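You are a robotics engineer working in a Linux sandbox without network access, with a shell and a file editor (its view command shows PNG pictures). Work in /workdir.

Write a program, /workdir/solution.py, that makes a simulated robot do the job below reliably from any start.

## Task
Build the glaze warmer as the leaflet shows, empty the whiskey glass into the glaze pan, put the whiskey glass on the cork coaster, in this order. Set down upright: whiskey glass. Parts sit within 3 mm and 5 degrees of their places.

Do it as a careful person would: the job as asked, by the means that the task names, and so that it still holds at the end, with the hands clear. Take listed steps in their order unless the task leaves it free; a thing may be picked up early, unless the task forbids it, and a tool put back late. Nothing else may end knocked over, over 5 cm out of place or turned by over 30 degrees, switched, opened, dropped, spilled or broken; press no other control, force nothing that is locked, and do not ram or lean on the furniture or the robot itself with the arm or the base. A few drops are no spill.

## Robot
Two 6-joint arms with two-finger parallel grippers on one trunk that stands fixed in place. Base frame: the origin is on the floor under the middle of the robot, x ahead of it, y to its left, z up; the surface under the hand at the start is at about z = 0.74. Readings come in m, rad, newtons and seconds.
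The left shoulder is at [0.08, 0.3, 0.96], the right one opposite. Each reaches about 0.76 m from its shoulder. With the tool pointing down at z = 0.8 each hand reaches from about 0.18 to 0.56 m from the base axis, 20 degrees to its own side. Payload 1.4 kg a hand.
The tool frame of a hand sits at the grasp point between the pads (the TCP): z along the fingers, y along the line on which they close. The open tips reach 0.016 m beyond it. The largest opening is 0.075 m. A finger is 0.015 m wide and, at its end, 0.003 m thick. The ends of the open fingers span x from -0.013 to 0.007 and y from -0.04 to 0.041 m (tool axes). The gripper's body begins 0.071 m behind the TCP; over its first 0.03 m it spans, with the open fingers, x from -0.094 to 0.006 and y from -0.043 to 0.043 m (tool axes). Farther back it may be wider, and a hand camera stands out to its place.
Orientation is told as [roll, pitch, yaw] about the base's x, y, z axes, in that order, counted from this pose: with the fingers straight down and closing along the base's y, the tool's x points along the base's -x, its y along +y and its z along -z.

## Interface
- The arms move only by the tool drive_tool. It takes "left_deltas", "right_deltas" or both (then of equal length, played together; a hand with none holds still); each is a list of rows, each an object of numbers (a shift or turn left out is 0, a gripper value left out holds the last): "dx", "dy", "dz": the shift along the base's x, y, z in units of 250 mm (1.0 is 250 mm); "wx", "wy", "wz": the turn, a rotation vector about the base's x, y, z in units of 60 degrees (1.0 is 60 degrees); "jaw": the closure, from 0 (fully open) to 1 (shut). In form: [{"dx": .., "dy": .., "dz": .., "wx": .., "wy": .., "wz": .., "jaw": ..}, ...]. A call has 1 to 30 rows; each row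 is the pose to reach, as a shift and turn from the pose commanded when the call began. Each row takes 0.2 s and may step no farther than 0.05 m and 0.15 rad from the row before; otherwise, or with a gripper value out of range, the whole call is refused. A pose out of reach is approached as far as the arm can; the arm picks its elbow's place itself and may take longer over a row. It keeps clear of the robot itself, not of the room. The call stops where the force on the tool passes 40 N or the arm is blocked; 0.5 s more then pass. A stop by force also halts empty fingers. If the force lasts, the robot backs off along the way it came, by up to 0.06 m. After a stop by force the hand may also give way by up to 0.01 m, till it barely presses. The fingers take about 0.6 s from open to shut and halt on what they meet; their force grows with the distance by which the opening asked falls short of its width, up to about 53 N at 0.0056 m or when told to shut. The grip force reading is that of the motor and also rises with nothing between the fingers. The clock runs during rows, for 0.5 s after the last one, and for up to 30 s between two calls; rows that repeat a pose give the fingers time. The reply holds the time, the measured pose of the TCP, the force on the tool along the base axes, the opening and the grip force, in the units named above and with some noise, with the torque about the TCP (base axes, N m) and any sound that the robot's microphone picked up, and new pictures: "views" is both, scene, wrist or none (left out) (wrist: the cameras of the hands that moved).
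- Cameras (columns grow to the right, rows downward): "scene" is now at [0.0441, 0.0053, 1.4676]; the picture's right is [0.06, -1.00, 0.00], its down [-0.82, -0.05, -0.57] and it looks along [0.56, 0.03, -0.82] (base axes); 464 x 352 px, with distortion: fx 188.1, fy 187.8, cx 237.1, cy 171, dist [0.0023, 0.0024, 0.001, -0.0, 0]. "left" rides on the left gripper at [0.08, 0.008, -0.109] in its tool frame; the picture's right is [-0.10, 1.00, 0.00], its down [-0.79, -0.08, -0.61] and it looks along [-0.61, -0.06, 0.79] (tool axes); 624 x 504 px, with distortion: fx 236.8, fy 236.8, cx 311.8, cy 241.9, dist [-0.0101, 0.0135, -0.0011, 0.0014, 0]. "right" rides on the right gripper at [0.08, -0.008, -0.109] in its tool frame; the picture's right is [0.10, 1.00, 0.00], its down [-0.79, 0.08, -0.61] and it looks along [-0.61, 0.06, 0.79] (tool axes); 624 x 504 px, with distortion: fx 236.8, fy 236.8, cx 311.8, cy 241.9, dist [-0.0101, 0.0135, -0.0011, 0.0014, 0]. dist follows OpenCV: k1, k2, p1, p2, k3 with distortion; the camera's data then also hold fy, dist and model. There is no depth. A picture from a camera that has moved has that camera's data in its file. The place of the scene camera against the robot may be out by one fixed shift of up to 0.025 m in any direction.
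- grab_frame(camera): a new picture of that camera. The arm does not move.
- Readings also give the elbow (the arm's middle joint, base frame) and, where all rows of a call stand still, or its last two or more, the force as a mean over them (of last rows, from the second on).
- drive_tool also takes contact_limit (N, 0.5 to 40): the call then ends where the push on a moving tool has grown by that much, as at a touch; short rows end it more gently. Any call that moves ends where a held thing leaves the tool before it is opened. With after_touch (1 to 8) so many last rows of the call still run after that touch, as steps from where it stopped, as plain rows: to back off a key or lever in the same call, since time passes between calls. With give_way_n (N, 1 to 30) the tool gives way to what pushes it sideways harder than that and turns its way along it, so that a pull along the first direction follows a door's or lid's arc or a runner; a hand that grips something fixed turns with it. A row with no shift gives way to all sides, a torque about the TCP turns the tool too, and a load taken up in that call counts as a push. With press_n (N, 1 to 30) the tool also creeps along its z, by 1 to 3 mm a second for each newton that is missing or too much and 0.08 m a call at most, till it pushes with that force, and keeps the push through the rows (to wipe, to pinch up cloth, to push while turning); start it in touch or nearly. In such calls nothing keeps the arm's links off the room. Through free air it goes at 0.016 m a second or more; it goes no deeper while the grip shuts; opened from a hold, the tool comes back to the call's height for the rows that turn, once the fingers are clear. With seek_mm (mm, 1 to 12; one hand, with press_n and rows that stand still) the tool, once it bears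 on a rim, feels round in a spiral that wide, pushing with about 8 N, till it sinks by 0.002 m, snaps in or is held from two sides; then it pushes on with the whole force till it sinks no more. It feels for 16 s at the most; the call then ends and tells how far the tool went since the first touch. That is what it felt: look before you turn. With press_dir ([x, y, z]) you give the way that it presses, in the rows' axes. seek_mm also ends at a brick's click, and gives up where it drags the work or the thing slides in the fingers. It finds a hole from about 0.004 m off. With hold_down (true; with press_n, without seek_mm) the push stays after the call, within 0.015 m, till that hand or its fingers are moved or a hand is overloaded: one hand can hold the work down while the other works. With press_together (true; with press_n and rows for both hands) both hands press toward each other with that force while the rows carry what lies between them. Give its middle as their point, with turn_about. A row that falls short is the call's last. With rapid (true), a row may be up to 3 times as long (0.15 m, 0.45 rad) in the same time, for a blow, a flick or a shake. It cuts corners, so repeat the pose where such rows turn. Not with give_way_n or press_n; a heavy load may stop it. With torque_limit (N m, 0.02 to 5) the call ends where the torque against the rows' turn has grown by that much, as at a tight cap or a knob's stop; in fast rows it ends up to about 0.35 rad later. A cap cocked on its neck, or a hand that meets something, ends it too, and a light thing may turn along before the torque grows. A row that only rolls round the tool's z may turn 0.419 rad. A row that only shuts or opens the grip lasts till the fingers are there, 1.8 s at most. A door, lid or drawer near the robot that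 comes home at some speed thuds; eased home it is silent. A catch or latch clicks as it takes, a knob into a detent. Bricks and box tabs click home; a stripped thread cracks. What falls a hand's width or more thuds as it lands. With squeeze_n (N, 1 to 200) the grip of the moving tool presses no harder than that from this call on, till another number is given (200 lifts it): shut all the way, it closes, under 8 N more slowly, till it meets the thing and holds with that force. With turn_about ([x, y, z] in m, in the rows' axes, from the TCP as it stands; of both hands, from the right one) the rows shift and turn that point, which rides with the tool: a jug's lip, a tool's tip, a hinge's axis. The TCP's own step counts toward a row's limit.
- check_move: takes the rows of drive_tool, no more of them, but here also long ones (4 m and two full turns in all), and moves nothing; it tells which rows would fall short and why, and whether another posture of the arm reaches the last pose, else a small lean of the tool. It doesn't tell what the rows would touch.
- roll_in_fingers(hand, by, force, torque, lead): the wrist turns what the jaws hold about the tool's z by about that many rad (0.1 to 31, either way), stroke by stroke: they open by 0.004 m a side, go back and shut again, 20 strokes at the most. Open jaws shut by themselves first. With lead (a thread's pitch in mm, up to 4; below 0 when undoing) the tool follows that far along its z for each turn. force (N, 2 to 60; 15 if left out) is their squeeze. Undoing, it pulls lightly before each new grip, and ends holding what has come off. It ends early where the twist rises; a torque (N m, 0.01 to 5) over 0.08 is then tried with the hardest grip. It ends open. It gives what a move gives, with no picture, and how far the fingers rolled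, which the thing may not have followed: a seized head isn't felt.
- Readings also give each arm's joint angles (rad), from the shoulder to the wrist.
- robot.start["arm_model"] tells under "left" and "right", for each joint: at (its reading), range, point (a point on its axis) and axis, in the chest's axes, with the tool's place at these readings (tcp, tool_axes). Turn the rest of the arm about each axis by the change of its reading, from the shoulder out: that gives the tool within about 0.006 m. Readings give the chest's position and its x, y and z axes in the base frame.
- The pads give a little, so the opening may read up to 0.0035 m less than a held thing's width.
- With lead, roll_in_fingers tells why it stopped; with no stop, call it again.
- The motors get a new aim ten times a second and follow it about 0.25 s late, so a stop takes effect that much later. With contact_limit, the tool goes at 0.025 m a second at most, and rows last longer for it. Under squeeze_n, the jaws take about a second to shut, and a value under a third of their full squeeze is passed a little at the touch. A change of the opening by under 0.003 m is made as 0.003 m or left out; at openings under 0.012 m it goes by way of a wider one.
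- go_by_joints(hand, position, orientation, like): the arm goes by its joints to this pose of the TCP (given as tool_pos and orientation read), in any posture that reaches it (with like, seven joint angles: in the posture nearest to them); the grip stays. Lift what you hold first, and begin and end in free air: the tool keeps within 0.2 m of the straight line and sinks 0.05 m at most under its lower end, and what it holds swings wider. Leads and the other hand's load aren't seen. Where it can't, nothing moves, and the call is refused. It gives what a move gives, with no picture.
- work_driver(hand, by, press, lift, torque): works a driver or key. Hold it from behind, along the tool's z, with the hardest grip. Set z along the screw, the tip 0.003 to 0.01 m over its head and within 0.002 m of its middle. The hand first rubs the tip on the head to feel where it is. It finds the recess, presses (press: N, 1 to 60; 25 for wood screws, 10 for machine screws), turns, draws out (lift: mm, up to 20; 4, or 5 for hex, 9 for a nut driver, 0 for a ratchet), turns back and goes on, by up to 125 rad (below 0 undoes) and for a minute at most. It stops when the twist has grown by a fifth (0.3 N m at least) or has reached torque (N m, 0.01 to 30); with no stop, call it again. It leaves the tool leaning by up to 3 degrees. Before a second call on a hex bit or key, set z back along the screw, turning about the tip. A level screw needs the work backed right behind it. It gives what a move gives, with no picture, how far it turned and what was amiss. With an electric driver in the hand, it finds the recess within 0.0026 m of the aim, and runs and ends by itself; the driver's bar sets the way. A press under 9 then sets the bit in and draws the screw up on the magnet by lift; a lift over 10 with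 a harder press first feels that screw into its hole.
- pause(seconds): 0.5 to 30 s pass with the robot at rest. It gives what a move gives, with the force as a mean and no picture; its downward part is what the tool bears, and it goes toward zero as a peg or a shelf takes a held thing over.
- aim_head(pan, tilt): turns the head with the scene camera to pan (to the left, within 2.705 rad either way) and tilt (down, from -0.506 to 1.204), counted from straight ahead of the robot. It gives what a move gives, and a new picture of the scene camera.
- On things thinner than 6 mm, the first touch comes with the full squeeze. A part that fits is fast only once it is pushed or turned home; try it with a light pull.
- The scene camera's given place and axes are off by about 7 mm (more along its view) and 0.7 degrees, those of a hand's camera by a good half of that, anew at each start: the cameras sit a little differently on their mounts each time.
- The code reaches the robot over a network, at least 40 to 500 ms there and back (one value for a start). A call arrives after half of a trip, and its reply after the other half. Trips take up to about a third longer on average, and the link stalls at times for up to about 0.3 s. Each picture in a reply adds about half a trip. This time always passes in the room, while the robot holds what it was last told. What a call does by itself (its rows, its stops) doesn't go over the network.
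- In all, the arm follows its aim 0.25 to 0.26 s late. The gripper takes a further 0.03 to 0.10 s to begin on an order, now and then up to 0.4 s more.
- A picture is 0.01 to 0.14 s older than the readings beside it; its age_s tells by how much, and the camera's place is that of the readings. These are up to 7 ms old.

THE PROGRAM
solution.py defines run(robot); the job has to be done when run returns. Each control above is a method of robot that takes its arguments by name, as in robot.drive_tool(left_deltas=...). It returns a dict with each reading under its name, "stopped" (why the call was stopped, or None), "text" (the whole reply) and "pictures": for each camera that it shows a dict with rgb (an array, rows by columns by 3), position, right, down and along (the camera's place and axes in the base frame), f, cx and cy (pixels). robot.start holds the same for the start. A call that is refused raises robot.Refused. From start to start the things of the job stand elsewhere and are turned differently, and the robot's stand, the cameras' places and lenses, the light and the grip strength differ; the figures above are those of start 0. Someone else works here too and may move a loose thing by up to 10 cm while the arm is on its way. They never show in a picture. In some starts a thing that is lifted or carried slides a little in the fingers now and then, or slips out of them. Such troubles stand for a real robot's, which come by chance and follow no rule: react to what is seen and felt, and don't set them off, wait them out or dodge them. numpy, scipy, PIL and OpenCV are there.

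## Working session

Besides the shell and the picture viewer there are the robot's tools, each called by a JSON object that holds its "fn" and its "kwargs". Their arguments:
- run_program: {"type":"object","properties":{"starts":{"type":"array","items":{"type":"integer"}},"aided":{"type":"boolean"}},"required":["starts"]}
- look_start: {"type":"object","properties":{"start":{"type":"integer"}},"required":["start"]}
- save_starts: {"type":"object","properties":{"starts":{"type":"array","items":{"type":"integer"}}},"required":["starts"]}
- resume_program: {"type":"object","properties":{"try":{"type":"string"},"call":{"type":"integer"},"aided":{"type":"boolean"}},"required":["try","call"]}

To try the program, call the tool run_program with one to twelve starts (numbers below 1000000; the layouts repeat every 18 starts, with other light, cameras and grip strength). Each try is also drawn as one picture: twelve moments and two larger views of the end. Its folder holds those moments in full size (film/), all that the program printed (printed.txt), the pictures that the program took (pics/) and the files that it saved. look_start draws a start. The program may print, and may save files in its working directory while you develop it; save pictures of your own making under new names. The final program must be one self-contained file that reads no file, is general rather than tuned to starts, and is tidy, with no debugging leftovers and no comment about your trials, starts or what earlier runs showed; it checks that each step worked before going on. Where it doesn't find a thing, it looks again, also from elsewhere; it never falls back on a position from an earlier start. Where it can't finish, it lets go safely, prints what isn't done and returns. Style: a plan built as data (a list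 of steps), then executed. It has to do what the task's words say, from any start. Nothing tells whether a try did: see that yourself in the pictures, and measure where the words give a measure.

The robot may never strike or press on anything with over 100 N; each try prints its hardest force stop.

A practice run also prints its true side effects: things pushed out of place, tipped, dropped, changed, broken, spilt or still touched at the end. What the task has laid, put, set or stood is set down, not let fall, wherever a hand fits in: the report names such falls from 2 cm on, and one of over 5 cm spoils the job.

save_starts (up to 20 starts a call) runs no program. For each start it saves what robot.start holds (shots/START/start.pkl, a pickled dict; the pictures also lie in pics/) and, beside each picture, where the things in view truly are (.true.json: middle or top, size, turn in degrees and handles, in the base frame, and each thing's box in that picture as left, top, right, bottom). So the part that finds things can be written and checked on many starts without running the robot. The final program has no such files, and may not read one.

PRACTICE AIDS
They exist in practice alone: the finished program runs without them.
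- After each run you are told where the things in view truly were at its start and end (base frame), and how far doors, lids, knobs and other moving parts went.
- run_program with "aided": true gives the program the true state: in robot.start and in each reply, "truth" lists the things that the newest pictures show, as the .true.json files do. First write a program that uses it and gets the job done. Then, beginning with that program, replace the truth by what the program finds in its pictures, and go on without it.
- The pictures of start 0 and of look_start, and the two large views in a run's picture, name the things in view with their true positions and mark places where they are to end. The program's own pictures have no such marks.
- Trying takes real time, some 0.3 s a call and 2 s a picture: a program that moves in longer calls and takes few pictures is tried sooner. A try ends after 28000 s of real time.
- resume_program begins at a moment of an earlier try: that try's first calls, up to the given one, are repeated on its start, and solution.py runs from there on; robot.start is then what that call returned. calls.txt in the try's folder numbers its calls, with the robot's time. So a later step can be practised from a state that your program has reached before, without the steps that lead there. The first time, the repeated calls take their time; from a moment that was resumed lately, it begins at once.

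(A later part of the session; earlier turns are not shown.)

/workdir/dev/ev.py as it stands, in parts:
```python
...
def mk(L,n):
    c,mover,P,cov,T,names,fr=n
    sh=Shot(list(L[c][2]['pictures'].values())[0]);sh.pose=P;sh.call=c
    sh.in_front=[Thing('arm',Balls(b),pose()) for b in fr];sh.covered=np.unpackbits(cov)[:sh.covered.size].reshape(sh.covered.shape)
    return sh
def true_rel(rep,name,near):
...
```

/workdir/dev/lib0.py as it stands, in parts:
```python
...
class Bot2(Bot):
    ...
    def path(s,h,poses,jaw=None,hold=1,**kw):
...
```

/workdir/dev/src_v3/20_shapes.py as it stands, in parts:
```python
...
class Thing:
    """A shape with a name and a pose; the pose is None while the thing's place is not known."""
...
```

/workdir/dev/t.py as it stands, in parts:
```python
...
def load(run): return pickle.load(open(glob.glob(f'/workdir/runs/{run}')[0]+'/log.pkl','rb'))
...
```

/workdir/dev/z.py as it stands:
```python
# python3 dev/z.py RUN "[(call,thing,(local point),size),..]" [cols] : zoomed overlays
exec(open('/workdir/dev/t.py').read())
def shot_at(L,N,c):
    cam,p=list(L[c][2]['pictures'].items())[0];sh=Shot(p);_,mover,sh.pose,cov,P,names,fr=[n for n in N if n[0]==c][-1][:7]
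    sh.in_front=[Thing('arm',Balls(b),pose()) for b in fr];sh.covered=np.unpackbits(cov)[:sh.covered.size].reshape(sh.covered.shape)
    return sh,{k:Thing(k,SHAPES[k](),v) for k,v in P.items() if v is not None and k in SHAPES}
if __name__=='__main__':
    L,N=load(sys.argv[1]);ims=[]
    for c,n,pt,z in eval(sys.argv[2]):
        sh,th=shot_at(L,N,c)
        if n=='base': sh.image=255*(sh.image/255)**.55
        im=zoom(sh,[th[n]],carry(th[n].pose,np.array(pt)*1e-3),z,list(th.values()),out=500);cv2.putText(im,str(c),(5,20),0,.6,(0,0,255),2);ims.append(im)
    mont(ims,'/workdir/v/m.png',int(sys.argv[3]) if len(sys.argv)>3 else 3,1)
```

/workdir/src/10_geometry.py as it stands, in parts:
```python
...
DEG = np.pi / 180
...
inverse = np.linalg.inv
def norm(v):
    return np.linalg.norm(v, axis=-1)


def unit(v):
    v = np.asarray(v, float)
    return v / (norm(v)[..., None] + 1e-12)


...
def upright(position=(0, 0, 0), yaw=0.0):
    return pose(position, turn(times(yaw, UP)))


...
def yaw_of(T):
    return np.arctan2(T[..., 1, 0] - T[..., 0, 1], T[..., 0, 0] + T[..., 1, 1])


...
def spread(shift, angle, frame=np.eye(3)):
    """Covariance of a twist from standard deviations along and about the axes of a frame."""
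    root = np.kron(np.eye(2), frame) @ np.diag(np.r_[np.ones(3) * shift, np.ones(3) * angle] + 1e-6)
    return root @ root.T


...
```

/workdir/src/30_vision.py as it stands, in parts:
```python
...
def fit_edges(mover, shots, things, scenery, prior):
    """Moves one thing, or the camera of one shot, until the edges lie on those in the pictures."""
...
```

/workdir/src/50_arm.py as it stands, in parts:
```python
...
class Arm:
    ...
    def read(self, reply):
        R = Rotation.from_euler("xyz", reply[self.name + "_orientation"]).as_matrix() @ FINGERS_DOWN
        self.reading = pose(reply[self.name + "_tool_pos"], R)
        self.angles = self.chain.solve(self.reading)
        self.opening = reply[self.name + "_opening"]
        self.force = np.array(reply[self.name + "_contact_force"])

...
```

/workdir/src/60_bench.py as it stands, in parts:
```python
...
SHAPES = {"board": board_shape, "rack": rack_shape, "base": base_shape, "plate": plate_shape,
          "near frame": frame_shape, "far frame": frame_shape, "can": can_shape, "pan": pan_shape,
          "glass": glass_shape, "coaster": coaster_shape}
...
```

View /workdir/start0/pics/000_scene.png

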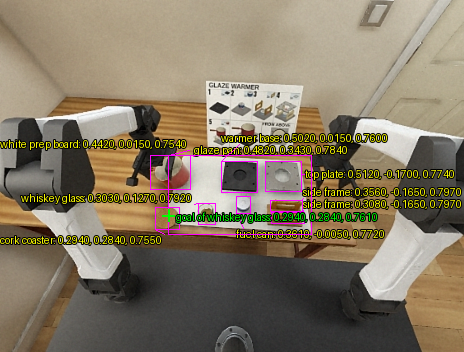

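View /workdir/runs/017_start2/film.png

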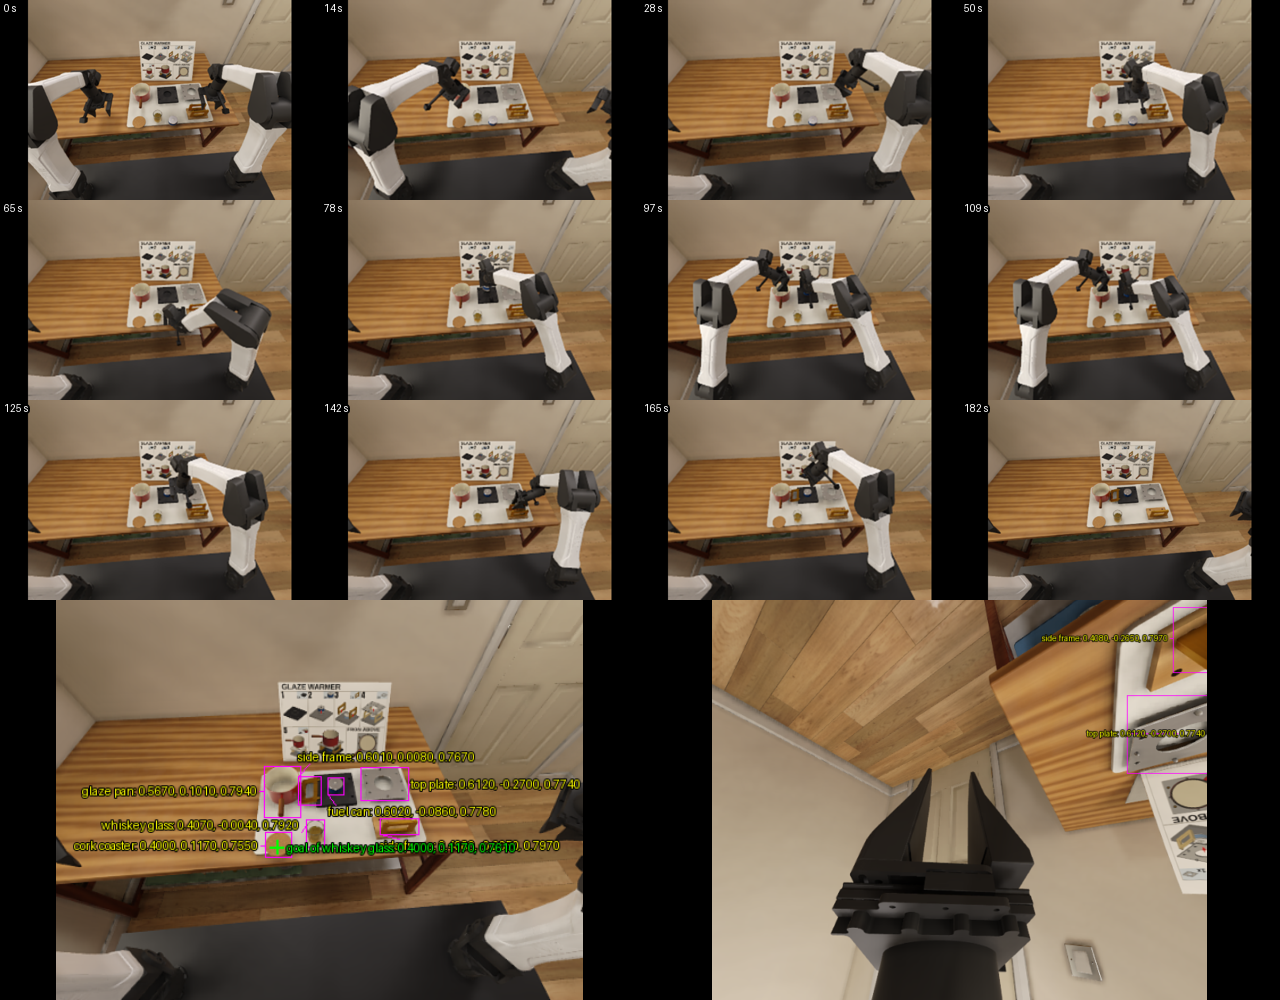

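```bash
cd /workdir; grep -h -i "trouble\|STOPPED" runs/01[4-7]*/printed.txt | grep -v "no hand can" | cut -c1-200; for d in runs/01[4-7]*; do python3 - "$d" <<'E'
import sys,pickle
d=sys.argv[1]
try: L,N=pickle.load(open(d+'/log.pkl','rb'))
except Exception as e: sys.exit()
for i,(n,k,r) in enumerate(L):
    if r.get('stopped') and 'left the tool' in r['stopped']:
        h='left' if 'left_deltas' in k else 'right'
        print(d,i,h,len(k[h+'_deltas']),r['stopped'][:40],L[i-1][2][h+'_tool_pos'],r[h+'_tool_pos'],L[i-1][2][h+'_opening'],r[h+'_opening'],L[i-1][2]['time_s'],r['time_s'])
        for j in range(i-5,i): print('     ',j,L[j][2]['time_s'],L[j][2][h+'_tool_pos'],L[j][2][h+'_opening'],L[j][2][h+'_grasp_force'])
E
done
```

```text
Trouble trying to empty the whiskey glass into the pan: [183] the glass does not show in the fingers
Trouble trying to empty the whiskey glass into the pan: [187] the glass does not show in the fingers
Trouble trying to empty the whiskey glass into the pan: [190] the glass does not show in the fingers
Trouble trying to empty the whiskey glass into the pan: [193] the glass does not show in the fingers
   [26] STOPPED stopped in row 13 (left hand): the held thing left the tool; the commanded pose is now the measured one
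Trouble trying to put the fuel can into the recess of the base: [26] the left hand was stopped: stopped in row 13 (left hand): the held thing left the tool; the commanded pose is now the measured one
Trouble trying to empty the whiskey glass into the pan: [204] the glass does not show in the fingers
Trouble trying to empty the whiskey glass into the pan: [209] the glass does not show in the fingers
Trouble trying to empty the whiskey glass into the pan: [212] the glass does not show in the fingers
Trouble trying to empty the whiskey glass into the pan: [215] the glass does not show in the fingers
Trouble trying to stand a side frame in the left holes: [65] the far frame does not show in the fingers
Trouble trying to stand a side frame in the right holes: [101] the near frame does not show in the fingers
Trouble trying to empty the whiskey glass into the pan: [201] the glass does not show in the fingers
Trouble trying to empty the whiskey glass into the pan: [205] the glass does not show in the fingers
Trouble trying to empty the whiskey glass into the pan: [208] the glass does not show in the fingers
Trouble trying to empty the whiskey glass into the pan: [211] the glass does not show in the fingers
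Trouble trying to stand a side frame in the left holes: [57] the far frame does not show in the fingers
Trouble trying to stand a side frame in the right holes: [88] the near frame does not show in the fingers
Trouble trying to empty the whiskey glass into the pan: [187] the glass does not show in the fingers
Trouble trying to empty the whiskey glass into the pan: [191] the glass does not show in the fingers
Trouble trying to empty the whiskey glass into the pan: [194] the glass does not show in the fingers
Trouble trying to empty the whiskey glass into the pan: [197] the glass does not show in the fingers
Trouble trying to set the pan between the plate's pins, handle to the near left: [204] the pan sits off its place
   [56] STOPPED stopped in row 9 (right hand): the held thing left the tool; the commanded pose is now the measured one
Trouble trying to stand a side frame in the left holes: [56] the right hand was stopped: stopped in row 9 (right hand): the held thing left the tool; the commanded pose is now the measured one
   [128] STOPPED stopped in row 12 (right hand): the held thing left the tool; the commanded pose is now the measured one
Trouble trying to lay the top plate on the frames' pegs: [128] the right hand was stopped: stopped in row 12 (right hand): the held thing left the tool; the commanded pose is now the measured one
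Trouble trying to stand a side frame in the left holes: [93] the far frame does not go into its place
Trouble trying to stand a side frame in the left holes: [140] the far frame does not go into its place
Trouble trying to stand a side frame in the left holes: [200] the far frame does not go into its place
Trouble trying to stand a side frame in the left holes: [246] the far frame does not go into its place
Trouble trying to stand a side frame in the left holes: [301] the far frame does not go into its place
Trouble trying to stand a side frame in the left holes: [367] the far frame does not go into its place
   [98] STOPPED stopped in row 9 (right hand): the held thing left the tool; the commanded pose is now the measured one
Trouble trying to stand a side frame in the right holes: [98] the right hand was stopped: stopped in row 9 (right hand): the held thing left the tool; the commanded pose is now the measured one
   [92] STOPPED stopped in row 7 (right hand): the held thing left the tool; the commanded pose is now the measured one
Trouble trying to stand a side frame in the right holes: [92] the right hand was stopped: stopped in row 7 (right hand): the held thing left the tool; the commanded pose is now the measured one
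Trouble trying to set the pan between the plate's pins, handle to the near left: [219] the pan sits off its place
Trouble trying to set the whiskey glass on the coaster: [325] the glass does not go into its place
Trouble trying to set the whiskey glass on the coaster: [379] the glass does not go into its place
Trouble trying to set the whiskey glass on the coaster: [434] the glass does not go into its place
Trouble trying to stand a side frame in the left holes: [85] the far frame does not go into its place
Trouble trying to empty the whiskey glass into the pan: [238] the glass cannot be tipped as it is held
   [60] STOPPED stopped in row 30 (right hand): the held thing left the tool; the commanded pose is now the measured one
Trouble trying to stand a side frame in the left holes: [60] the right hand was stopped: stopped in row 30 (right hand): the held thing left the tool; the commanded pose is now the measured one
Trouble trying to put the fuel can into the recess of the base: [23] the fingers have missed the can
Trouble trying to stand a side frame in the left holes: [65] no longer in place: near frame
   [80] STOPPED stopped in row 7 (right hand): the held thing left the tool; the commanded pose is now the measured one
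Trouble trying to stand a side frame in the left holes: [80] the right hand was stopped: stopped in row 7 (right hand): the held thing left the tool; the commanded pose is now the measured one
runs/014_start11 26 left 14 stopped in row 13 (left hand): the held  [0.2911, -0.1816, 0.7972] [0.2934, -0.1823, 0.8843] 0.0551 0.0228 85.1 88.5
      21 73.4 [0.2919, -0.1791, 0.8877] 0.075 0.0
      22 77.5 [0.292, -0.1822, 0.8004] 0.075 0.0
      23 80.5 [0.2902, -0.1809, 0.7962] 0.075 0.0
      24 82.1 [0.2904, -0.1806, 0.7962] 0.0551 36.3
      25 85.1 [0.2911, -0.1816, 0.7972] 0.0551 36.1
runs/015_start16 56 right 9 stopped in row 9 (right hand): the held  [0.4055, -0.2158, 0.8182] [0.4078, -0.216, 0.8733] 0.0078 0.0 164.9 167.3
      51 153.6 [0.4032, -0.2175, 0.8706] 0.0299 0.1
      52 157.2 [0.4077, -0.2167, 0.8206] 0.0299 0.1
      53 160.3 [0.4059, -0.2159, 0.818] 0.0299 0.1
      54 161.7 [0.4056, -0.2159, 0.8179] 0.0078 60.0
      55 164.9 [0.4055, -0.2158, 0.8182] 0.0078 59.9
runs/016_start16 128 right 15 stopped in row 12 (right hand): the held [0.5069, -0.2214, 0.7748] [0.515, -0.2195, 0.8642] 0.0368 0.0 341.5 344.4
      123 328.8 [0.5072, -0.2214, 0.8795] 0.0597 0.1
      124 333.3 [0.5085, -0.2217, 0.7762] 0.0597 0.0
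      125 336.5 [0.5074, -0.222, 0.7739] 0.0597 0.0
      126 338.4 [0.5066, -0.2212, 0.7738] 0.0368 59.9
      127 341.5 [0.5069, -0.2214, 0.7748] 0.0368 59.3
runs/016_start3 98 right 9 stopped in row 9 (right hand): the held  [0.3601, -0.2115, 0.8197] [0.3638, -0.2109, 0.8751] 0.0078 0.0 243.4 245.7
      93 233.1 [0.3611, -0.2112, 0.8799] 0.0297 0.1
      94 236.2 [0.3614, -0.2107, 0.8209] 0.0297 0.0
      95 239.2 [0.3603, -0.2104, 0.8189] 0.0297 0.0
      96 240.4 [0.3597, -0.2106, 0.8188] 0.0078 56.3
      97 243.4 [0.3601, -0.2115, 0.8197] 0.0078 55.5
runs/016_start7 92 right 30 stopped in row 7 (right hand): the held  [0.3589, -0.262, 0.8683] [0.367, -0.2598, 0.9736] 0.0077 0.0 235.0 237.2
      87 227.5 [0.3603, -0.2614, 0.8163] 0.0301 0.0
      88 228.7 [0.3601, -0.2614, 0.8163] 0.0077 56.3
      89 231.7 [0.3604, -0.2619, 0.8167] 0.0077 56.1
      90 234.2 [0.3588, -0.262, 0.8683] 0.0077 55.4
      91 235.0 [0.3589, -0.262, 0.8683] 0.0077 55.7
runs/017_start2 60 right 30 stopped in row 30 (right hand): the held [0.4591, -0.238, 0.8646] [0.6346, -0.0271, 0.8936] 0.0078 0.0 149.2 156.3
      55 141.9 [0.4581, -0.2378, 0.8147] 0.0304 0.1
      56 143.1 [0.4582, -0.2378, 0.8148] 0.0078 58.9
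      57 146.0 [0.4589, -0.2377, 0.815] 0.0078 58.5
      58 148.4 [0.4593, -0.2389, 0.8644] 0.0078 59.9
      59 149.2 [0.4591, -0.238, 0.8646] 0.0078 59.1
runs/017_start4 80 right 9 stopped in row 7 (right hand): the held  [0.3552, -0.2649, 0.8155] [0.357, -0.2662, 0.8597] 0.0077 0.0 224.3 226.2
      75 213.6 [0.3525, -0.267, 0.872] 0.03 0.0
      76 216.9 [0.3569, -0.2644, 0.8166] 0.03 0.0
      77 219.9 [0.356, -0.2639, 0.8153] 0.03 0.0
      78 221.2 [0.3553, -0.264, 0.8154] 0.0077 53.9
      79 224.3 [0.3552, -0.2649, 0.8155] 0.0077 54.1
```

```bash
cd /workdir; export OMP_NUM_THREADS=1 OPENBLAS_NUM_THREADS=1; python3 dev/stat.py 01[4-7]; cat dev/q6.py; grep -n "set the pan" -A60 runs/017_start12/dbg.txt | cut -c1-190 | head -75
```

```text
014_start1 can 1.4/0/0/0 frame+1 1.0/0/0/0 frame-1 0.0/0/0/0 plate 1.0/-0/0/0 pan 1.4/-0/1/0 glass 606.8/182/3
014_start11 can 0.0/0/-0/0 frame+1 0.0/0/0/0 frame-1 0.0/0/0/0 plate 1.0/-0/0/0 pan 2.1/-0/0/0 glass 630.8/181/2
014_start5 can 1.4/0/-0/0 frame+1 1.0/0/0/0 frame-1 1.0/0/1/0 plate 1.0/-0/0/0 pan 2.1/-0/0/0 glass 712.3/186/2
014_start6 can 1.0/0/0/0 frame+1 1.0/0/0/0 frame-1 0.0/0/-1/0 plate 1.0/-0/0/0 pan 2.6/-0/0/0 glass 278.7/180/2
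015_start0 can 1.0/0/0/0 frame+1 0.0/0/0/0 frame-1 0.0/0/1/0 plate 0.0/-0/0/0 pan 0.7/-0/0/0 glass 1.4/43/0
015_start10 can 0.0/0/0/0 frame+1 0.0/0/0/0 frame-1 0.0/0/0/0 plate 0.0/-0/-1/0 pan 1.0/-0/-1/0 glass 2.2/43/0
015_start16 can 1.0/0/-0/0 frame+1 - frame-1 - plate 185.3/-63/0/0 pan 281.0/-93/-30/15 glass 132.2/37/0
015_start9 can 0.0/0/-0/0 frame+1 1.0/0/0/0 frame-1 0.0/0/0/0 plate 1.0/-0/0/0 pan 0.7/-0/0/0 glass 1.4/43/0
016_start16 can 0.0/0/-0/0 frame+1 0.0/0/1/0 frame-1 1.0/0/1/0 plate 0.0/-0/0/0 pan 1.5/-0/-1/0 glass 3.2/43/0
016_start2 can 1.0/0/-0/0 frame+1 2.2/8/1/1 frame-1 - plate 185.2/-63/0/0 pan 185.2/-83/45/0 glass 121.2/37/0
016_start3 can 1.4/0/-0/0 frame+1 1.0/0/0/0 frame-1 0.0/0/0/0 plate 1.0/-0/0/0 pan 2.2/-0/3/0 glass 2.2/43/0
016_start7 can 1.4/0/0/0 frame+1 0.0/0/0/0 frame-1 0.0/0/0/0 plate 1.4/-0/0/0 pan 0.8/-0/0/0 glass 1.0/43/0
017_start12 can 1.0/0/0/0 frame+1 1.0/0/0/0 frame-1 1.0/0/0/0 plate 1.0/-0/0/0 pan 2.8/-0/2/0 glass 5.0/43/0
017_start13 can 1.0/0/0/0 frame+1 0.0/0/0/0 frame-1 0.0/0/0/0 plate 0.0/-0/0/0 pan 2.2/-0/1/0 glass 1.4/43/0
017_start14 can 1.0/0/-0/0 frame+1 1.0/0/0/0 frame-1 1.0/0/0/0 plate 1.0/-0/0/0 pan 1.0/-0/1/0 glass 1.4/43/0
017_start15 can 0.0/0/0/0 frame+1 0.0/0/0/0 frame-1 0.0/0/0/0 plate 1.0/-0/0/0 pan 0.1/-0/1/0 glass 2.8/43/0
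017_start17 can 0.0/0/-0/0 frame+1 0.0/0/0/0 frame-1 0.0/0/0/0 plate 0.0/-0/0/0 pan 2.3/-0/-1/0 glass 1.0/43/0
017_start2 can 1.0/0/-0/0 frame+1 33.0/-33/0/106 frame-1 - plate 185.3/-63/0/0 pan 187.0/-83/46/0 glass 121.2/37/0
017_start4 can 0.0/0/-0/0 frame+1 1.0/0/1/0 frame-1 1.0/0/0/0 plate 0.0/-0/0/0 pan 1.4/-0/1/0 glass 3.2/43/0
017_start8 can 0.0/0/0/0 frame+1 1.0/0/0/0 frame-1 0.0/0/0/0 plate 0.0/-0/1/0 pan 1.4/-0/1/0 glass 13.0/41/14
exec(open('/workdir/dev/ev.py').read())
A=[]
for d in sorted(glob.glob('/workdir/runs/01[456]_start*')):
    if not os.path.exists(d+'/log.pkl'): continue
    L,N=pickle.load(open(d+'/log.pkl','rb'))
    last=[n for n in N if n[1]=='pan' and n[4]['pan'][2,3]>.83 and len(n[5])==1 and abs(n[4]['pan'][2,3]-.835)<.003 and L[n[0]][2][list(L[n[0]][2]['pictures'])[0]+'_opening']<.035]
    if not last: continue
    c0=last[-1][0];nxt=[n for n in N if n[0]>c0 and n[1]=='camera']
    if not nxt: continue
    row=[]
    for c in (c0,c0+1,nxt[0][0] if nxt[0][0]>c0+1 else [n for n in nxt if n[0]>c0+1][0][0]):
        ns=[m for m in N if m[0]==c]
        if not ns: row.append([np.nan]*4);continue
        n=ns[-1];T=n[4];sh=mk(L,n)
        sc={k:Thing(k,SHAPES[k](),v) for k,v in T.items() if v is not None and k in SHAPES};t=sc['pan'];p=sc['plate']
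        t.pose=T['base']@upright((0,0,.083),135*DEG)
        f=fit_edges(t,[sh],[t],list(sc.values()),spread([.002,.002,.0005],[.3*DEG,.3*DEG,2*DEG]))
        g=fit_edges(p,[sh],[p],list(sc.values()),spread([.002,.002,.0005],[.3*DEG,.3*DEG,1*DEG]))
        tr=true_rel(L[c][2],'pan',np.zeros(3));tp=true_rel(L[c][2],'plate',np.zeros(3))
        if not tr or not tp: row.append([np.nan]*4);continue
        e=err(dict(poses=T,truth=tr,name='pan'),t.pose);ep=err(dict(poses=T,truth=tp,name='plate'),p.pose)
        row.append([*e[:2],*(e-ep)[:2]])
    A.append(row);print(d[-11:],np.round(row,1).tolist())
print(np.sqrt(np.nanmean(np.array(A)**2,0)))
295:[154] ===== set the pan between the plate's pins, handle to the near left t 426.5
296-[156]   fit [156] camera share 0.76 of 72 (0.7 -1.1 0.3 mm, 0.0 -0.1 -0.1 deg) sd (0.7 0.9 0.5 mm, 0.1 0.2 0.1 deg)
297-[156]   fit [156] camera share 0.83 of 72 (0.7 -0.5 -0.2 mm, -0.0 -0.2 -0.3 deg) sd (1.0 1.2 0.5 mm, 0.2 0.2 0.1 deg)
298-[156]   fit [156] base share 0.75 of 47 (-0.1 0.1 0.1 mm, -0.1 0.0 0.0 deg) sd (0.4 0.4 0.8 mm, 0.4 0.5 0.3 deg)
299-[156]   fit [156] pan share 0.87 of 92 (0.3 -0.9 -0.7 mm, 0.1 -0.3 -0.1 deg) sd (0.7 0.8 0.7 mm, 0.4 0.3 0.3 deg)
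300-[156]   fit [156] glass share 0.90 of 59 (-0.5 -0.8 0.2 mm, -0.1 0.0 0.0 deg) sd (0.4 0.5 0.6 mm, 0.3 0.3 2.0 deg)
301-[156]   fit [156] coaster share 0.95 of 56 (-1.0 2.0 1.0 mm, 0.4 0.0 -0.0 deg) sd (0.2 0.4 0.7 mm, 0.4 0.5 2.0 deg)
302-[158] fingers right 0.0299 0.0 [ 0.4 -0.5 -0.2]
303-[159] ease right () err (-1.5 0.8 -3.6 mm, -0.0 0.5 -0.2 deg) F [-1.  -1.5 -0.1]
304-[160]   fit [160] camera share 0.63 of 40 (-0.3 0.7 -0.6 mm, 0.0 0.0 0.0 deg) sd (1.4 0.7 1.2 mm, 0.2 0.2 0.2 deg)
305-[160]   fit [160] camera share 0.64 of 40 (-0.1 0.5 -0.4 mm, 0.0 0.1 0.2 deg) sd (3.4 1.6 3.0 mm, 0.4 0.4 0.3 deg)
306-[160]   fit [160] camera share 1.00 of 7 (-0.4 0.0 -0.6 mm, 0.0 0.0 -0.0 deg) sd (1.4 1.6 1.2 mm, 0.2 0.2 0.2 deg)
307-[160]   fit [160] pan share 0.83 of 104 (1.5 -1.3 -0.3 mm, 0.0 -0.2 -0.1 deg) sd (0.2 0.3 0.2 mm, 0.2 0.1 0.2 deg)
308-[162] ease right () err (-1.3 -0.5 1.5 mm, -0.1 -0.1 -0.0 deg) F [ 0.5  0.2 -0.2]
309-[163] fingers right 0.0041 54.0 [-0.7 -1.1 -0.4]
310-[164] ease right (-3.8,) err (-1.0 -0.5 3.7 mm, -0.2 0.3 0.3 deg) F [-0.3 -1.3 -2.8]
311-[166]   fit [166] camera share 0.68 of 40 (-0.8 -0.2 -1.0 mm, 0.0 0.1 0.1 deg) sd (1.4 0.7 1.2 mm, 0.2 0.2 0.2 deg)
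312-[166]   fit [166] camera share 0.69 of 40 (-0.7 -0.6 -0.9 mm, 0.0 0.1 0.2 deg) sd (3.4 1.5 3.0 mm, 0.4 0.4 0.3 deg)
313-[166]   fit [166] pan share 0.78 of 75 (2.4 -2.0 -2.2 mm, -0.8 0.1 -0.9 deg) sd (0.2 0.3 0.2 mm, 0.2 0.2 0.2 deg)
314-[166] measured 
315-[166] -- seat pan right grip z-lean 29
316-[168] ease right () (-2.9 -0.6 51.6 mm, -2.0 0.7 0.5 deg) F [ 0.7  0.4 -3.4]
317-[170]   fit [170] camera share 0.97 of 79 (-0.7 -0.9 0.8 mm, 0.1 0.1 0.1 deg) sd (0.7 0.8 0.7 mm, 0.1 0.1 0.1 deg)
318-[171]   fit [171] camera share 0.89 of 148 (-0.0 -0.2 1.1 mm, -0.0 -0.0 0.1 deg) sd (0.9 0.6 0.7 mm, 0.1 0.1 0.1 deg)
319-[171]   fit [170, 171] pan share 0.78 of 172 (-0.2 -0.3 -0.3 mm, -0.0 -0.0 -1.2 deg) sd (0.2 0.2 0.2 mm, 0.2 0.1 0.3 deg)
320-[171] measured (-3.9 -1.3 51.7 mm, -2.0 0.9 -0.7 deg)
321-[171]   fit [170, 171] base share 0.75 of 70 (0.1 0.2 0.1 mm, 0.1 -0.0 0.1 deg) sd (0.3 0.6 0.7 mm, 0.4 0.4 0.3 deg)
322-[171]   fit [170, 171] glass share 0.75 of 104 (-0.1 -0.4 0.1 mm, -0.1 -0.2 -0.0 deg) sd (0.7 0.5 0.7 mm, 0.3 0.3 2.0 deg)
323-[171]   fit [170, 171] coaster share 0.00 of 0 (0.0 0.0 0.0 mm, 0.0 0.0 0.0 deg) sd (4.0 4.0 1.0 mm, 0.5 0.5 2.0 deg)
324-[172] ease right () (-1.4 -0.3 16.9 mm, -0.1 0.2 0.1 deg) F [-0.8 -1.2 -4.1]
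325-[173]   fit [173] camera share 0.94 of 78 (-0.5 0.1 -0.3 mm, -0.0 0.0 0.2 deg) sd (0.5 0.7 0.7 mm, 0.1 0.1 0.1 deg)
326-[174]   fit [174] camera share 0.86 of 112 (-0.0 -0.1 0.2 mm, 0.0 -0.0 0.0 deg) sd (0.8 0.6 0.6 mm, 0.1 0.1 0.1 deg)
327-[174]   fit [173, 174] pan share 0.81 of 188 (-0.1 0.1 -0.0 mm, 0.0 0.0 -0.1 deg) sd (0.2 0.2 0.1 mm, 0.2 0.1 0.2 deg)
328-[174] measured (-2.0 0.2 16.6 mm, -0.1 0.2 0.2 deg)
329-[174]   fit [173, 174] base share 0.73 of 76 (0.1 0.1 0.1 mm, -0.0 0.0 0.1 deg) sd (0.3 0.5 0.7 mm, 0.4 0.4 0.3 deg)
330-[174]   fit [173, 174] glass share 0.75 of 104 (-0.0 -0.2 0.1 mm, -0.1 -0.2 -0.0 deg) sd (0.7 0.5 0.7 mm, 0.3 0.3 2.0 deg)
331-[174]   fit [173, 174] coaster share 0.00 of 0 (0.0 0.0 0.0 mm, 0.0 0.0 0.0 deg) sd (4.0 4.0 1.0 mm, 0.5 0.5 2.0 deg)
332-[175] ease right () (-0.0 -0.2 13.6 mm, -0.1 0.2 -0.1 deg) F [ 0.   0.4 -3.5]
333-[176] ease right () (-1.3 -0.6 3.5 mm, 0.2 -0.0 0.0 deg) F [-0.3  0.1 -3.3]
334-[177] ease right (5.3,) (-1.2 0.4 -0.6 mm, 0.4 -0.3 -0.1 deg) F [-1.1 -0.6  0.9]
335-[178]   fit [178] camera share 0.91 of 79 (0.2 -0.3 0.4 mm, 0.0 0.0 0.0 deg) sd (0.5 0.6 0.7 mm, 0.1 0.1 0.1 deg)
336-[179]   fit [179] camera share 0.86 of 113 (-0.1 -0.1 0.1 mm, 0.0 -0.0 -0.0 deg) sd (0.7 0.6 0.6 mm, 0.1 0.1 0.1 deg)
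337-[179]   fit [178, 179] pan share 0.74 of 192 (0.4 -0.7 0.1 mm, 0.1 -0.2 0.5 deg) sd (0.3 0.3 0.2 mm, 0.2 0.1 0.2 deg)
338-[179] measured (-0.6 -0.6 -0.1 mm, 0.5 -0.5 0.5 deg)
339-[179]   fit [178, 179] base share 0.71 of 80 (0.0 0.1 -0.0 mm, 0.0 -0.0 0.0 deg) sd (0.3 0.5 0.7 mm, 0.4 0.4 0.3 deg)
340-[179]   fit [178, 179] glass share 0.74 of 104 (-0.1 -0.4 0.1 mm, -0.1 -0.2 -0.0 deg) sd (0.7 0.4 0.7 mm, 0.2 0.3 2.0 deg)
341-[179]   fit [178, 179] coaster share 0.00 of 0 (0.0 0.0 0.0 mm, 0.0 0.0 0.0 deg) sd (4.0 4.0 1.0 mm, 0.5 0.5 2.0 deg)
342-[180] ease right () (-0.7 -0.8 -0.5 mm, 0.2 -0.3 0.4 deg) F [-0.8 -0.9  0.4]
343-[181] ease right () (-0.8 -0.3 -0.6 mm, 0.3 -0.2 0.5 deg) F [-0.8 -0.5  0.9]
344-[182] fingers right 0.0302 0.1 [-0.1  0.1 -0.7]
345-[184]   fit [184] camera share 0.96 of 70 (0.2 -0.4 -0.0 mm, 0.0 -0.0 0.0 deg) sd (0.6 0.8 0.9 mm, 0.1 0.1 0.1 deg)
346-[185]   fit [185] camera share 0.86 of 113 (-0.1 -0.1 0.1 mm, 0.0 -0.0 -0.0 deg) sd (0.7 0.5 0.5 mm, 0.1 0.1 0.1 deg)
347-[188]   fit [188] camera share 0.85 of 66 (0.4 -0.9 -0.4 mm, -0.0 0.0 -0.1 deg) sd (1.0 0.8 0.7 mm, 0.1 0.1 0.1 deg)
348-[188]    truth glaze pan [0.42, -0.104, 0.877] 136.0 0 [0.835, 0.92]
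349-[188] ===== empty the whiskey glass into the pan t 514.0
350-[190]   fit [190] camera share 0.83 of 98 (0.3 -0.3 0.7 mm, -0.0 0.1 -0.0 deg) sd (0.6 0.9 0.6 mm, 0.1 0.1 0.1 deg)
351-[190]   fit [190] base share 0.68 of 51 (-0.0 0.0 -0.0 mm, -0.0 0.0 -0.0 deg) sd (0.8 0.5 0.8 mm, 0.4 0.5 0.4 deg)
352-[190]   fit [190] glass share 0.71 of 44 (0.2 -0.4 -0.2 mm, -0.0 0.0 -0.0 deg) sd (0.7 0.7 0.8 mm, 0.5 0.5 2.0 deg)
353-[190]   fit [190] coaster share 0.99 of 45 (-0.7 -0.0 0.5 mm, 0.2 -0.3 -0.0 deg) sd (0.3 0.5 0.7 mm, 0.4 0.4 2.0 deg)
354-[192] fingers right 0.0751 0.0 [ 0.1 -0.6 -0.2]
355-[193] ease right () err (-1.3 0.4 -1.4 mm, -0.0 -0.2 0.4 deg) F [-0.4  0.1  0. ]
```

```bash
cd /workdir; export OMP_NUM_THREADS=1 OPENBLAS_NUM_THREADS=1; python3 dev/z.py 017_start12 "[(178,'pan',(0,0,30),.22),(179,'pan',(0,0,30),.22),(184,'pan',(0,0,30),.22),(185,'plate',(0,0,0),.22),(188,'pan',(0,0,30),.22),(190,'pan',(0,0,30),.22)]"
```

```text
(no output)
```

View /workdir/v/m.png

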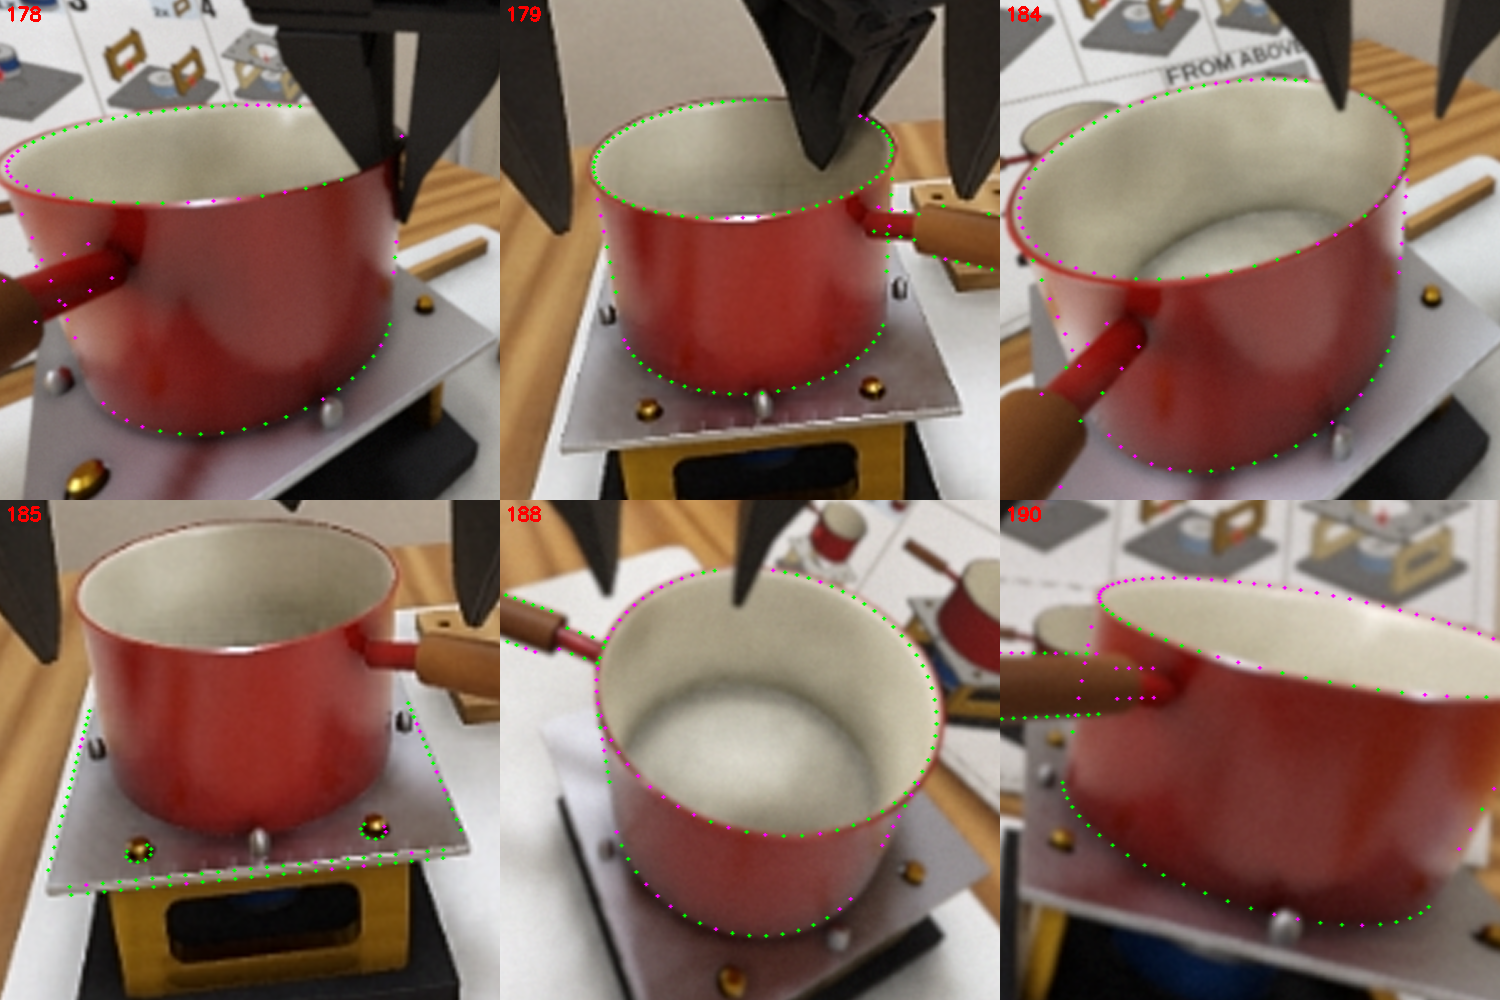

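```bash
cd /workdir; export OMP_NUM_THREADS=1 OPENBLAS_NUM_THREADS=1; cat > dev/q7.py <<'E'
exec(open('/workdir/dev/ev.py').read())
# per-view pan position on the plate, minus truth
rows=[]
for d in sorted(glob.glob('/workdir/runs/01[4-9]_start*')):
    if not os.path.exists(d+'/log.pkl'): continue
    L,N=pickle.load(open(d+'/log.pkl','rb'))
    seat=[n for n in N if n[1]=='pan' and abs(n[4]['pan'][2,3]-.835)<.003 and n[4]['plate'][2,3]>.82 and min(L[n[0]][2]['left_opening'],L[n[0]][2]['right_opening'])<.01]
    if not seat: continue
    c0=seat[-1][0];notes={}
    for n in N:
        if n[0]>c0 and n[4].get('pan') is not None and n[4].get('base') is not None: notes[n[0]]=n
    trs=[t for t in (true_rel(L[c][2],'pan',np.zeros(3)) for c in notes) if t]
    tps=[t for t in (true_rel(L[c][2],'plate',np.zeros(3)) for c in notes) if t]
    if not trs: continue
    print(d.split('/')[-1],'truth pan',np.round(trs[0][0][:2]*1e3,1),round(trs[0][1]/DEG),'plate',np.round(tps[0][0][:2]*1e3,1))
    for c,n in list(notes.items())[:8]:
        T=n[4];sh=mk(L,n)
        rows.append(dict(run=d.split('/')[-1],call=c,shot=sh,poses=T,truth=trs[0],plate=tps[0]))
        sc={k:Thing(k,SHAPES[k](),v) for k,v in T.items() if v is not None and k in SHAPES};t=sc['pan'];p=sc['plate']
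        t.pose=T['base']@upright((0,0,.083),135*DEG)
        f=fit_edges(t,[sh],[t],list(sc.values()),spread([.002,.002,.0003],[.2*DEG,.2*DEG,2*DEG]))
        g=fit_edges(p,[sh],[p],list(sc.values()),spread([.002,.002,.0003],[.2*DEG,.2*DEG,1*DEG]))
        if f.in_view<50: continue
        v=sh.eye-t.position
        print('    ',c,'az %4.0f el %2.0f d %.2f'%(np.arctan2(v[1],v[0])/DEG,np.arcsin(unit(v)[2])/DEG,norm(v)),'pan',np.round((inverse(T['base'])@t.pose)[:2,3]*1e3,1),'%.1f'%(yaw_of(inverse(T['base'])@t.pose)/DEG),'%.2f'%f.share,'plate',np.round((inverse(T['base'])@p.pose)[:2,3]*1e3,1),'%.2f/%d'%(g.share,g.in_view))
pickle.dump([dict(r,shot=vars(r['shot'])|{'in_front':[np.c_[t.shape.centres,t.shape.radii] for t in r['shot'].in_front]}) for r in rows],open('/workdir/v/panviews.pkl','wb'))
E
python3 dev/q7.py
```

```text
014_start1 truth pan [ 0.9 -0.8] 136 plate [0. 1.]
     169 az  159 el 40 d 0.19 pan [-0.1  0.2] 138.0 0.82 plate [0.1 1. ] 0.91/19
     170 az  106 el 23 d 0.35 pan [ 0.6 -2.3] 135.4 0.77 plate [ 0.1 -0. ] 0.96/70
     173 az  156 el 26 d 0.34 pan [ 1.3 -0.7] 136.2 0.78 plate [-0.   1.1] 0.87/75
     177 az  157 el  3 d 0.38 pan [ 0.3 -0.8] 135.8 0.76 plate [-0.  0.] 0.96/25
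014_start11 truth pan [-1.7 -1.3] 135 plate [ 0. -1.]
     190 az  108 el 46 d 0.20 pan [-0.8 -0.1] 135.2 0.86 plate [ 0. -0.] 0.00/0
     191 az -150 el 22 d 0.34 pan [0.8 0.4] 135.0 0.74 plate [ 1.  -0.4] 0.90/94
     209 az  142 el 38 d 0.22 pan [-1.  -3.2] 134.8 0.83 plate [ 1.3 -1.8] 0.84/12
014_start5 truth pan [-1.7 -1.3] 135 plate [-1.  0.]
     187 az  158 el 42 d 0.19 pan [-1.1  0.2] 135.4 0.85 plate [ 0. -0.] 0.00/0
     188 az -107 el 36 d 0.35 pan [-1.  0.] 135.5 0.84 plate [-0.9  0.2] 0.92/77
     191 az  161 el 25 d 0.33 pan [-0.5 -0.8] 135.6 0.81 plate [-0.8  0.2] 0.87/73
     205 az -107 el 35 d 0.21 pan [-0.5 -3.2] 136.0 0.79 plate [ 0.9 -0. ] 0.79/4
     208 az -107 el 34 d 0.22 pan [-0.2 -2.9] 135.7 0.90 plate [ 1. -0.] 0.88/4
     211 az -107 el 34 d 0.22 pan [-0.1 -2.6] 135.7 0.87 plate [ 0.4 -0. ] 0.97/5
014_start6 truth pan [0.3 2.7] 135 plate [-1.  0.]
     173 az  154 el 49 d 0.22 pan [-0.6  1.8] 134.7 0.86 plate [-1.  -0.4] 0.90/24
     174 az -105 el 48 d 0.36 pan [0.1 1.9] 135.0 0.85 plate [-0.5 -0.3] 0.86/90
     191 az  108 el 37 d 0.22 pan [-0.1 -0.1] 132.7 0.76 plate [0. 0.] 0.00/0
     197 az -179 el 37 d 0.22 pan [-1.3  1.9] 135.2 0.78 plate [-0.  -0.2] 1.00/8
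015_start0 truth pan [-1.7 -0.3] 135 plate [0. 0.]
     233 az  153 el 48 d 0.21 pan [-1.3 -0.1] 134.7 0.84 plate [0. 0.] 0.83/21
     234 az -121 el 48 d 0.36 pan [-2.   0.3] 135.1 0.85 plate [-0.6  0. ] 0.82/102
     237 az  161 el 27 d 0.32 pan [-0.5  0.4] 135.0 0.68 plate [0.1 0.7] 0.91/67
     250 az  -99 el 40 d 0.22 pan [-0.2 -2.2] 135.0 0.78 plate [ 0. -0.] 0.00/0
     258 az -116 el 42 d 0.23 pan [ 0.5 -0.9] 134.8 0.92 plate [ 1.9 -0.2] 0.92/10
015_start10 truth pan [-1.2 -0.9] 134 plate [0. 0.]
     224 az  155 el 42 d 0.20 pan [-0.7  0.5] 134.5 0.79 plate [-0.4  1.8] 0.72/19
     225 az -121 el 37 d 0.35 pan [-0.7  0. ] 134.5 0.85 plate [-1.   0.5] 0.87/102
     228 az  165 el 20 d 0.33 pan [ 0.5 -1.3] 134.7 0.76 plate [ 0.4 -0.1] 0.92/62
     242 az -159 el 37 d 0.21 pan [-0.   0.9] 134.9 0.82 plate [-0.   1.4] 1.00/7
     250 az -159 el 39 d 0.21 pan [-1.2 -0.6] 134.7 0.85 plate [-0. -0.] 0.00/0
015_start9 truth pan [-0.7 -0.3] 135 plate [-1.  0.]
     205 az -148 el 45 d 0.22 pan [-1.5  0.1] 135.2 0.84 plate [-1.1  0.1] 0.81/46
     206 az  120 el 33 d 0.36 pan [-0.8 -0.8] 134.9 0.78 plate [-0.6 -0.2] 0.92/75
     209 az  164 el 26 d 0.34 pan [ 0.2 -0.5] 135.0 0.74 plate [-0.6 -0.1] 0.82/65
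     225 az  139 el 36 d 0.22 pan [-1.1 -0.5] 134.6 0.85 plate [ 0.  -1.1] 0.74/9
     230 az  172 el 71 d 0.27 pan [-1.4 -1. ] 134.6 0.93 plate [-0.9 -0.1] 0.93/15
     233 az  139 el 38 d 0.22 pan [-2.3  2.1] 135.6 0.94 plate [ 0. -0.] 0.00/0
016_start16 truth pan [-1.2 -0.9] 134 plate [0. 0.]
     196 az  155 el 44 d 0.21 pan [-0.4 -0.4] 134.4 0.73 plate [0.4 1. ] 0.78/19
     197 az -106 el 38 d 0.35 pan [ 0.2 -0.6] 134.6 0.87 plate [ 0.4 -0.1] 0.88/76
     200 az  167 el 21 d 0.32 pan [ 1.4 -0.9] 134.8 0.76 plate [0.7 0.2] 0.88/54
     214 az -108 el 36 d 0.21 pan [ 0.9 -3.2] 134.6 0.88 plate [0. 0.] 0.00/0
     221 az -107 el 37 d 0.21 pan [ 0.5 -1.8] 134.6 0.89 plate [0. 0.] 0.00/0
016_start3 truth pan [-0.1  2.4] 138 plate [1. 0.]
     202 az  103 el 43 d 0.18 pan [0.  4.5] 137.9 0.85 plate [0. 0.] 0.00/0
     203 az -137 el 36 d 0.36 pan [0.7 2.2] 137.7 0.89 plate [0.9 0. ] 0.91/107
     206 az  161 el 25 d 0.35 pan [0.4 0.7] 136.6 0.69 plate [1.4 0.5] 0.92/70
     219 az -119 el 36 d 0.22 pan [ 5.7 -0.5] 138.3 0.68 plate [-0. -0.] 0.00/0
     226 az -117 el 35 d 0.22 pan [6.9 1.1] 137.7 0.90 plate [-0. -0.] 0.00/0
016_start7 truth pan [-0.7  0.7] 135 plate [-1.  1.]
     249 az -129 el 51 d 0.21 pan [-1.   0.1] 134.8 0.89 plate [-0.9 -0.2] 0.89/18
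     250 az  106 el 24 d 0.35 pan [-1.1 -1.4] 134.7 0.74 plate [-1.7  0.2] 0.95/68
     253 az  158 el 24 d 0.37 pan [ 0.3 -0. ] 134.6 0.60 plate [-0.5  0.3] 0.89/79
     267 az -116 el 35 d 0.22 pan [0.2 0.5] 135.8 0.86 plate [0.6 0.1] 0.83/4
     274 az -115 el 37 d 0.22 pan [-0.3 -0.2] 135.5 0.85 plate [0. 0.] 0.00/0
017_start12 truth pan [-0.1  0.2] 136 plate [-1.  0.]
     184 az  163 el 47 d 0.22 pan [-1.1  0.3] 135.5 0.74 plate [-1.7  0.3] 0.81/43
     185 az   91 el 35 d 0.35 pan [-0.6 -0.6] 135.4 0.84 plate [-1.  -0.2] 0.93/86
     188 az -129 el 58 d 0.29 pan [-0.4 -0.6] 135.5 0.70 plate [-1.3 -0.5] 0.86/86
     190 az  162 el 26 d 0.33 pan [ 0.7 -0.7] 135.6 0.55 plate [-1.   0.3] 0.81/71
     206 az  142 el 34 d 0.22 pan [-0.1 -4.1] 136.7 0.47 plate [-0.3 -0.8] 0.85/23
     213 az  141 el 36 d 0.22 pan [-0.6 -2.8] 136.8 0.51 plate [-0.6  0.9] 0.82/22
017_start13 truth pan [ 0.9 -1.8] 136 plate [0. 0.]
     185 az  162 el 43 d 0.20 pan [-0.4 -0.7] 137.3 0.82 plate [-0.   0.2] 0.89/29
     186 az   91 el 31 d 0.35 pan [ 0.  -2.1] 135.5 0.84 plate [-0.7 -0.4] 0.88/89
     189 az -129 el 58 d 0.29 pan [ 0.8 -1.7] 136.0 0.93 plate [-0. -0.] 0.89/96
     191 az  162 el 26 d 0.33 pan [ 1.2 -1.8] 136.4 0.81 plate [ 0.1 -0.1] 0.94/67
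     213 az  142 el 41 d 0.22 pan [-1.1  0.3] 136.5 0.95 plate [-0.4  0.5] 0.85/6
017_start14 truth pan [0.9 0.2] 136 plate [-1.  0.]
     217 az  153 el 52 d 0.23 pan [0.6 0.1] 135.6 0.85 plate [-0.4  0.4] 0.81/29
     218 az -120 el 34 d 0.35 pan [0.7 0.7] 136.0 0.85 plate [-1.7  0.2] 0.84/103
     221 az  135 el 50 d 0.35 pan [0.6 0.3] 135.8 0.91 plate [-1.   0.6] 0.83/94
     238 az  107 el 39 d 0.23 pan [1.2 1.3] 133.7 0.83 plate [0. 0.] 0.00/0
     241 az   94 el  7 d 0.29 pan [ 0.4 -0.5] 135.3 0.57 plate [-0.3 -1.5] 0.81/38
017_start15 truth pan [-0.1  0.2] 136 plate [ 0. -1.]
     189 az  156 el 43 d 0.19 pan [-0.6  1.4] 134.2 0.86 plate [ 0.3 -0.4] 0.90/28
     190 az -121 el 20 d 0.34 pan [0.2 0.8] 135.1 0.50 plate [-0.8 -0.4] 0.75/90
     193 az  135 el 40 d 0.34 pan [0.1 0.2] 135.6 0.85 plate [-0.1 -0.2] 0.86/89
     199 az  176 el  3 d 0.35 pan [0.2 1.7] 136.0 0.66 plate [ 0.7 -0. ] 0.81/24
     209 az  115 el 37 d 0.21 pan [1.  1.3] 135.9 0.78 plate [0. 0.] 0.00/0
017_start17 truth pan [-1.2 -1.9] 134 plate [0. 0.]
     176 az   99 el 50 d 0.21 pan [-0.2 -0.5] 135.0 0.77 plate [0.3 1. ] 0.72/22
     177 az -121 el 34 d 0.35 pan [-0.4 -0.3] 134.2 0.83 plate [0.6 0.6] 0.86/101
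     180 az  134 el 50 d 0.35 pan [-1.  -1.5] 134.5 0.86 plate [0.1 1. ] 0.76/93
     183 az  168 el 31 d 0.30 pan [-0.1 -1.7] 134.2 0.86 plate [1. 0.] 0.93/61
     196 az  -98 el 36 d 0.22 pan [ 0.1 -2.5] 134.1 0.88 plate [1. 0.] 1.00/12
     203 az  -96 el 36 d 0.23 pan [-0.  -1.4] 134.2 0.87 plate [0.8 0. ] 0.99/12
017_start4 truth pan [ 0.9 -0.8] 136 plate [0. 0.]
     220 az  160 el 43 d 0.19 pan [ 0.2 -0.3] 136.4 0.79 plate [-0.1  0.2] 0.92/30
     221 az   91 el 31 d 0.35 pan [ 0.5 -1.8] 135.3 0.82 plate [-0.8 -0.3] 0.93/88
     224 az -129 el 58 d 0.29 pan [ 1.3 -1.7] 135.9 0.91 plate [ 0.  -0.3] 0.87/89
     226 az  164 el 27 d 0.32 pan [ 1.7 -1.9] 136.0 0.74 plate [ 0.1 -0.6] 0.82/44
     241 az  139 el 37 d 0.22 pan [ 1.1 -1.7] 135.5 0.87 plate [ 0.7 -1.1] 0.80/21
017_start8 truth pan [-0.1 -0.8] 136 plate [0. 0.]
     178 az  174 el 47 d 0.21 pan [-0.9  0.1] 136.3 0.85 plate [0.4 0.6] 0.92/32
     179 az   90 el 32 d 0.35 pan [-0.4 -1.5] 135.1 0.81 plate [0.2 0.1] 0.83/88
     182 az -128 el 59 d 0.29 pan [ 0.3 -1.4] 135.6 0.92 plate [0.7 0.2] 0.90/85
     184 az  157 el 27 d 0.32 pan [ 0.4 -0.7] 135.8 0.71 plate [0.8 0.7] 0.89/67
     198 az -107 el 38 d 0.23 pan [ 0.4 -3.5] 135.8 0.81 plate [ 1.9 -0. ] 1.00/10
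     205 az -106 el 38 d 0.23 pan [ 1.4 -2.6] 135.8 0.91 plate [2.1 0. ] 1.00/11
```

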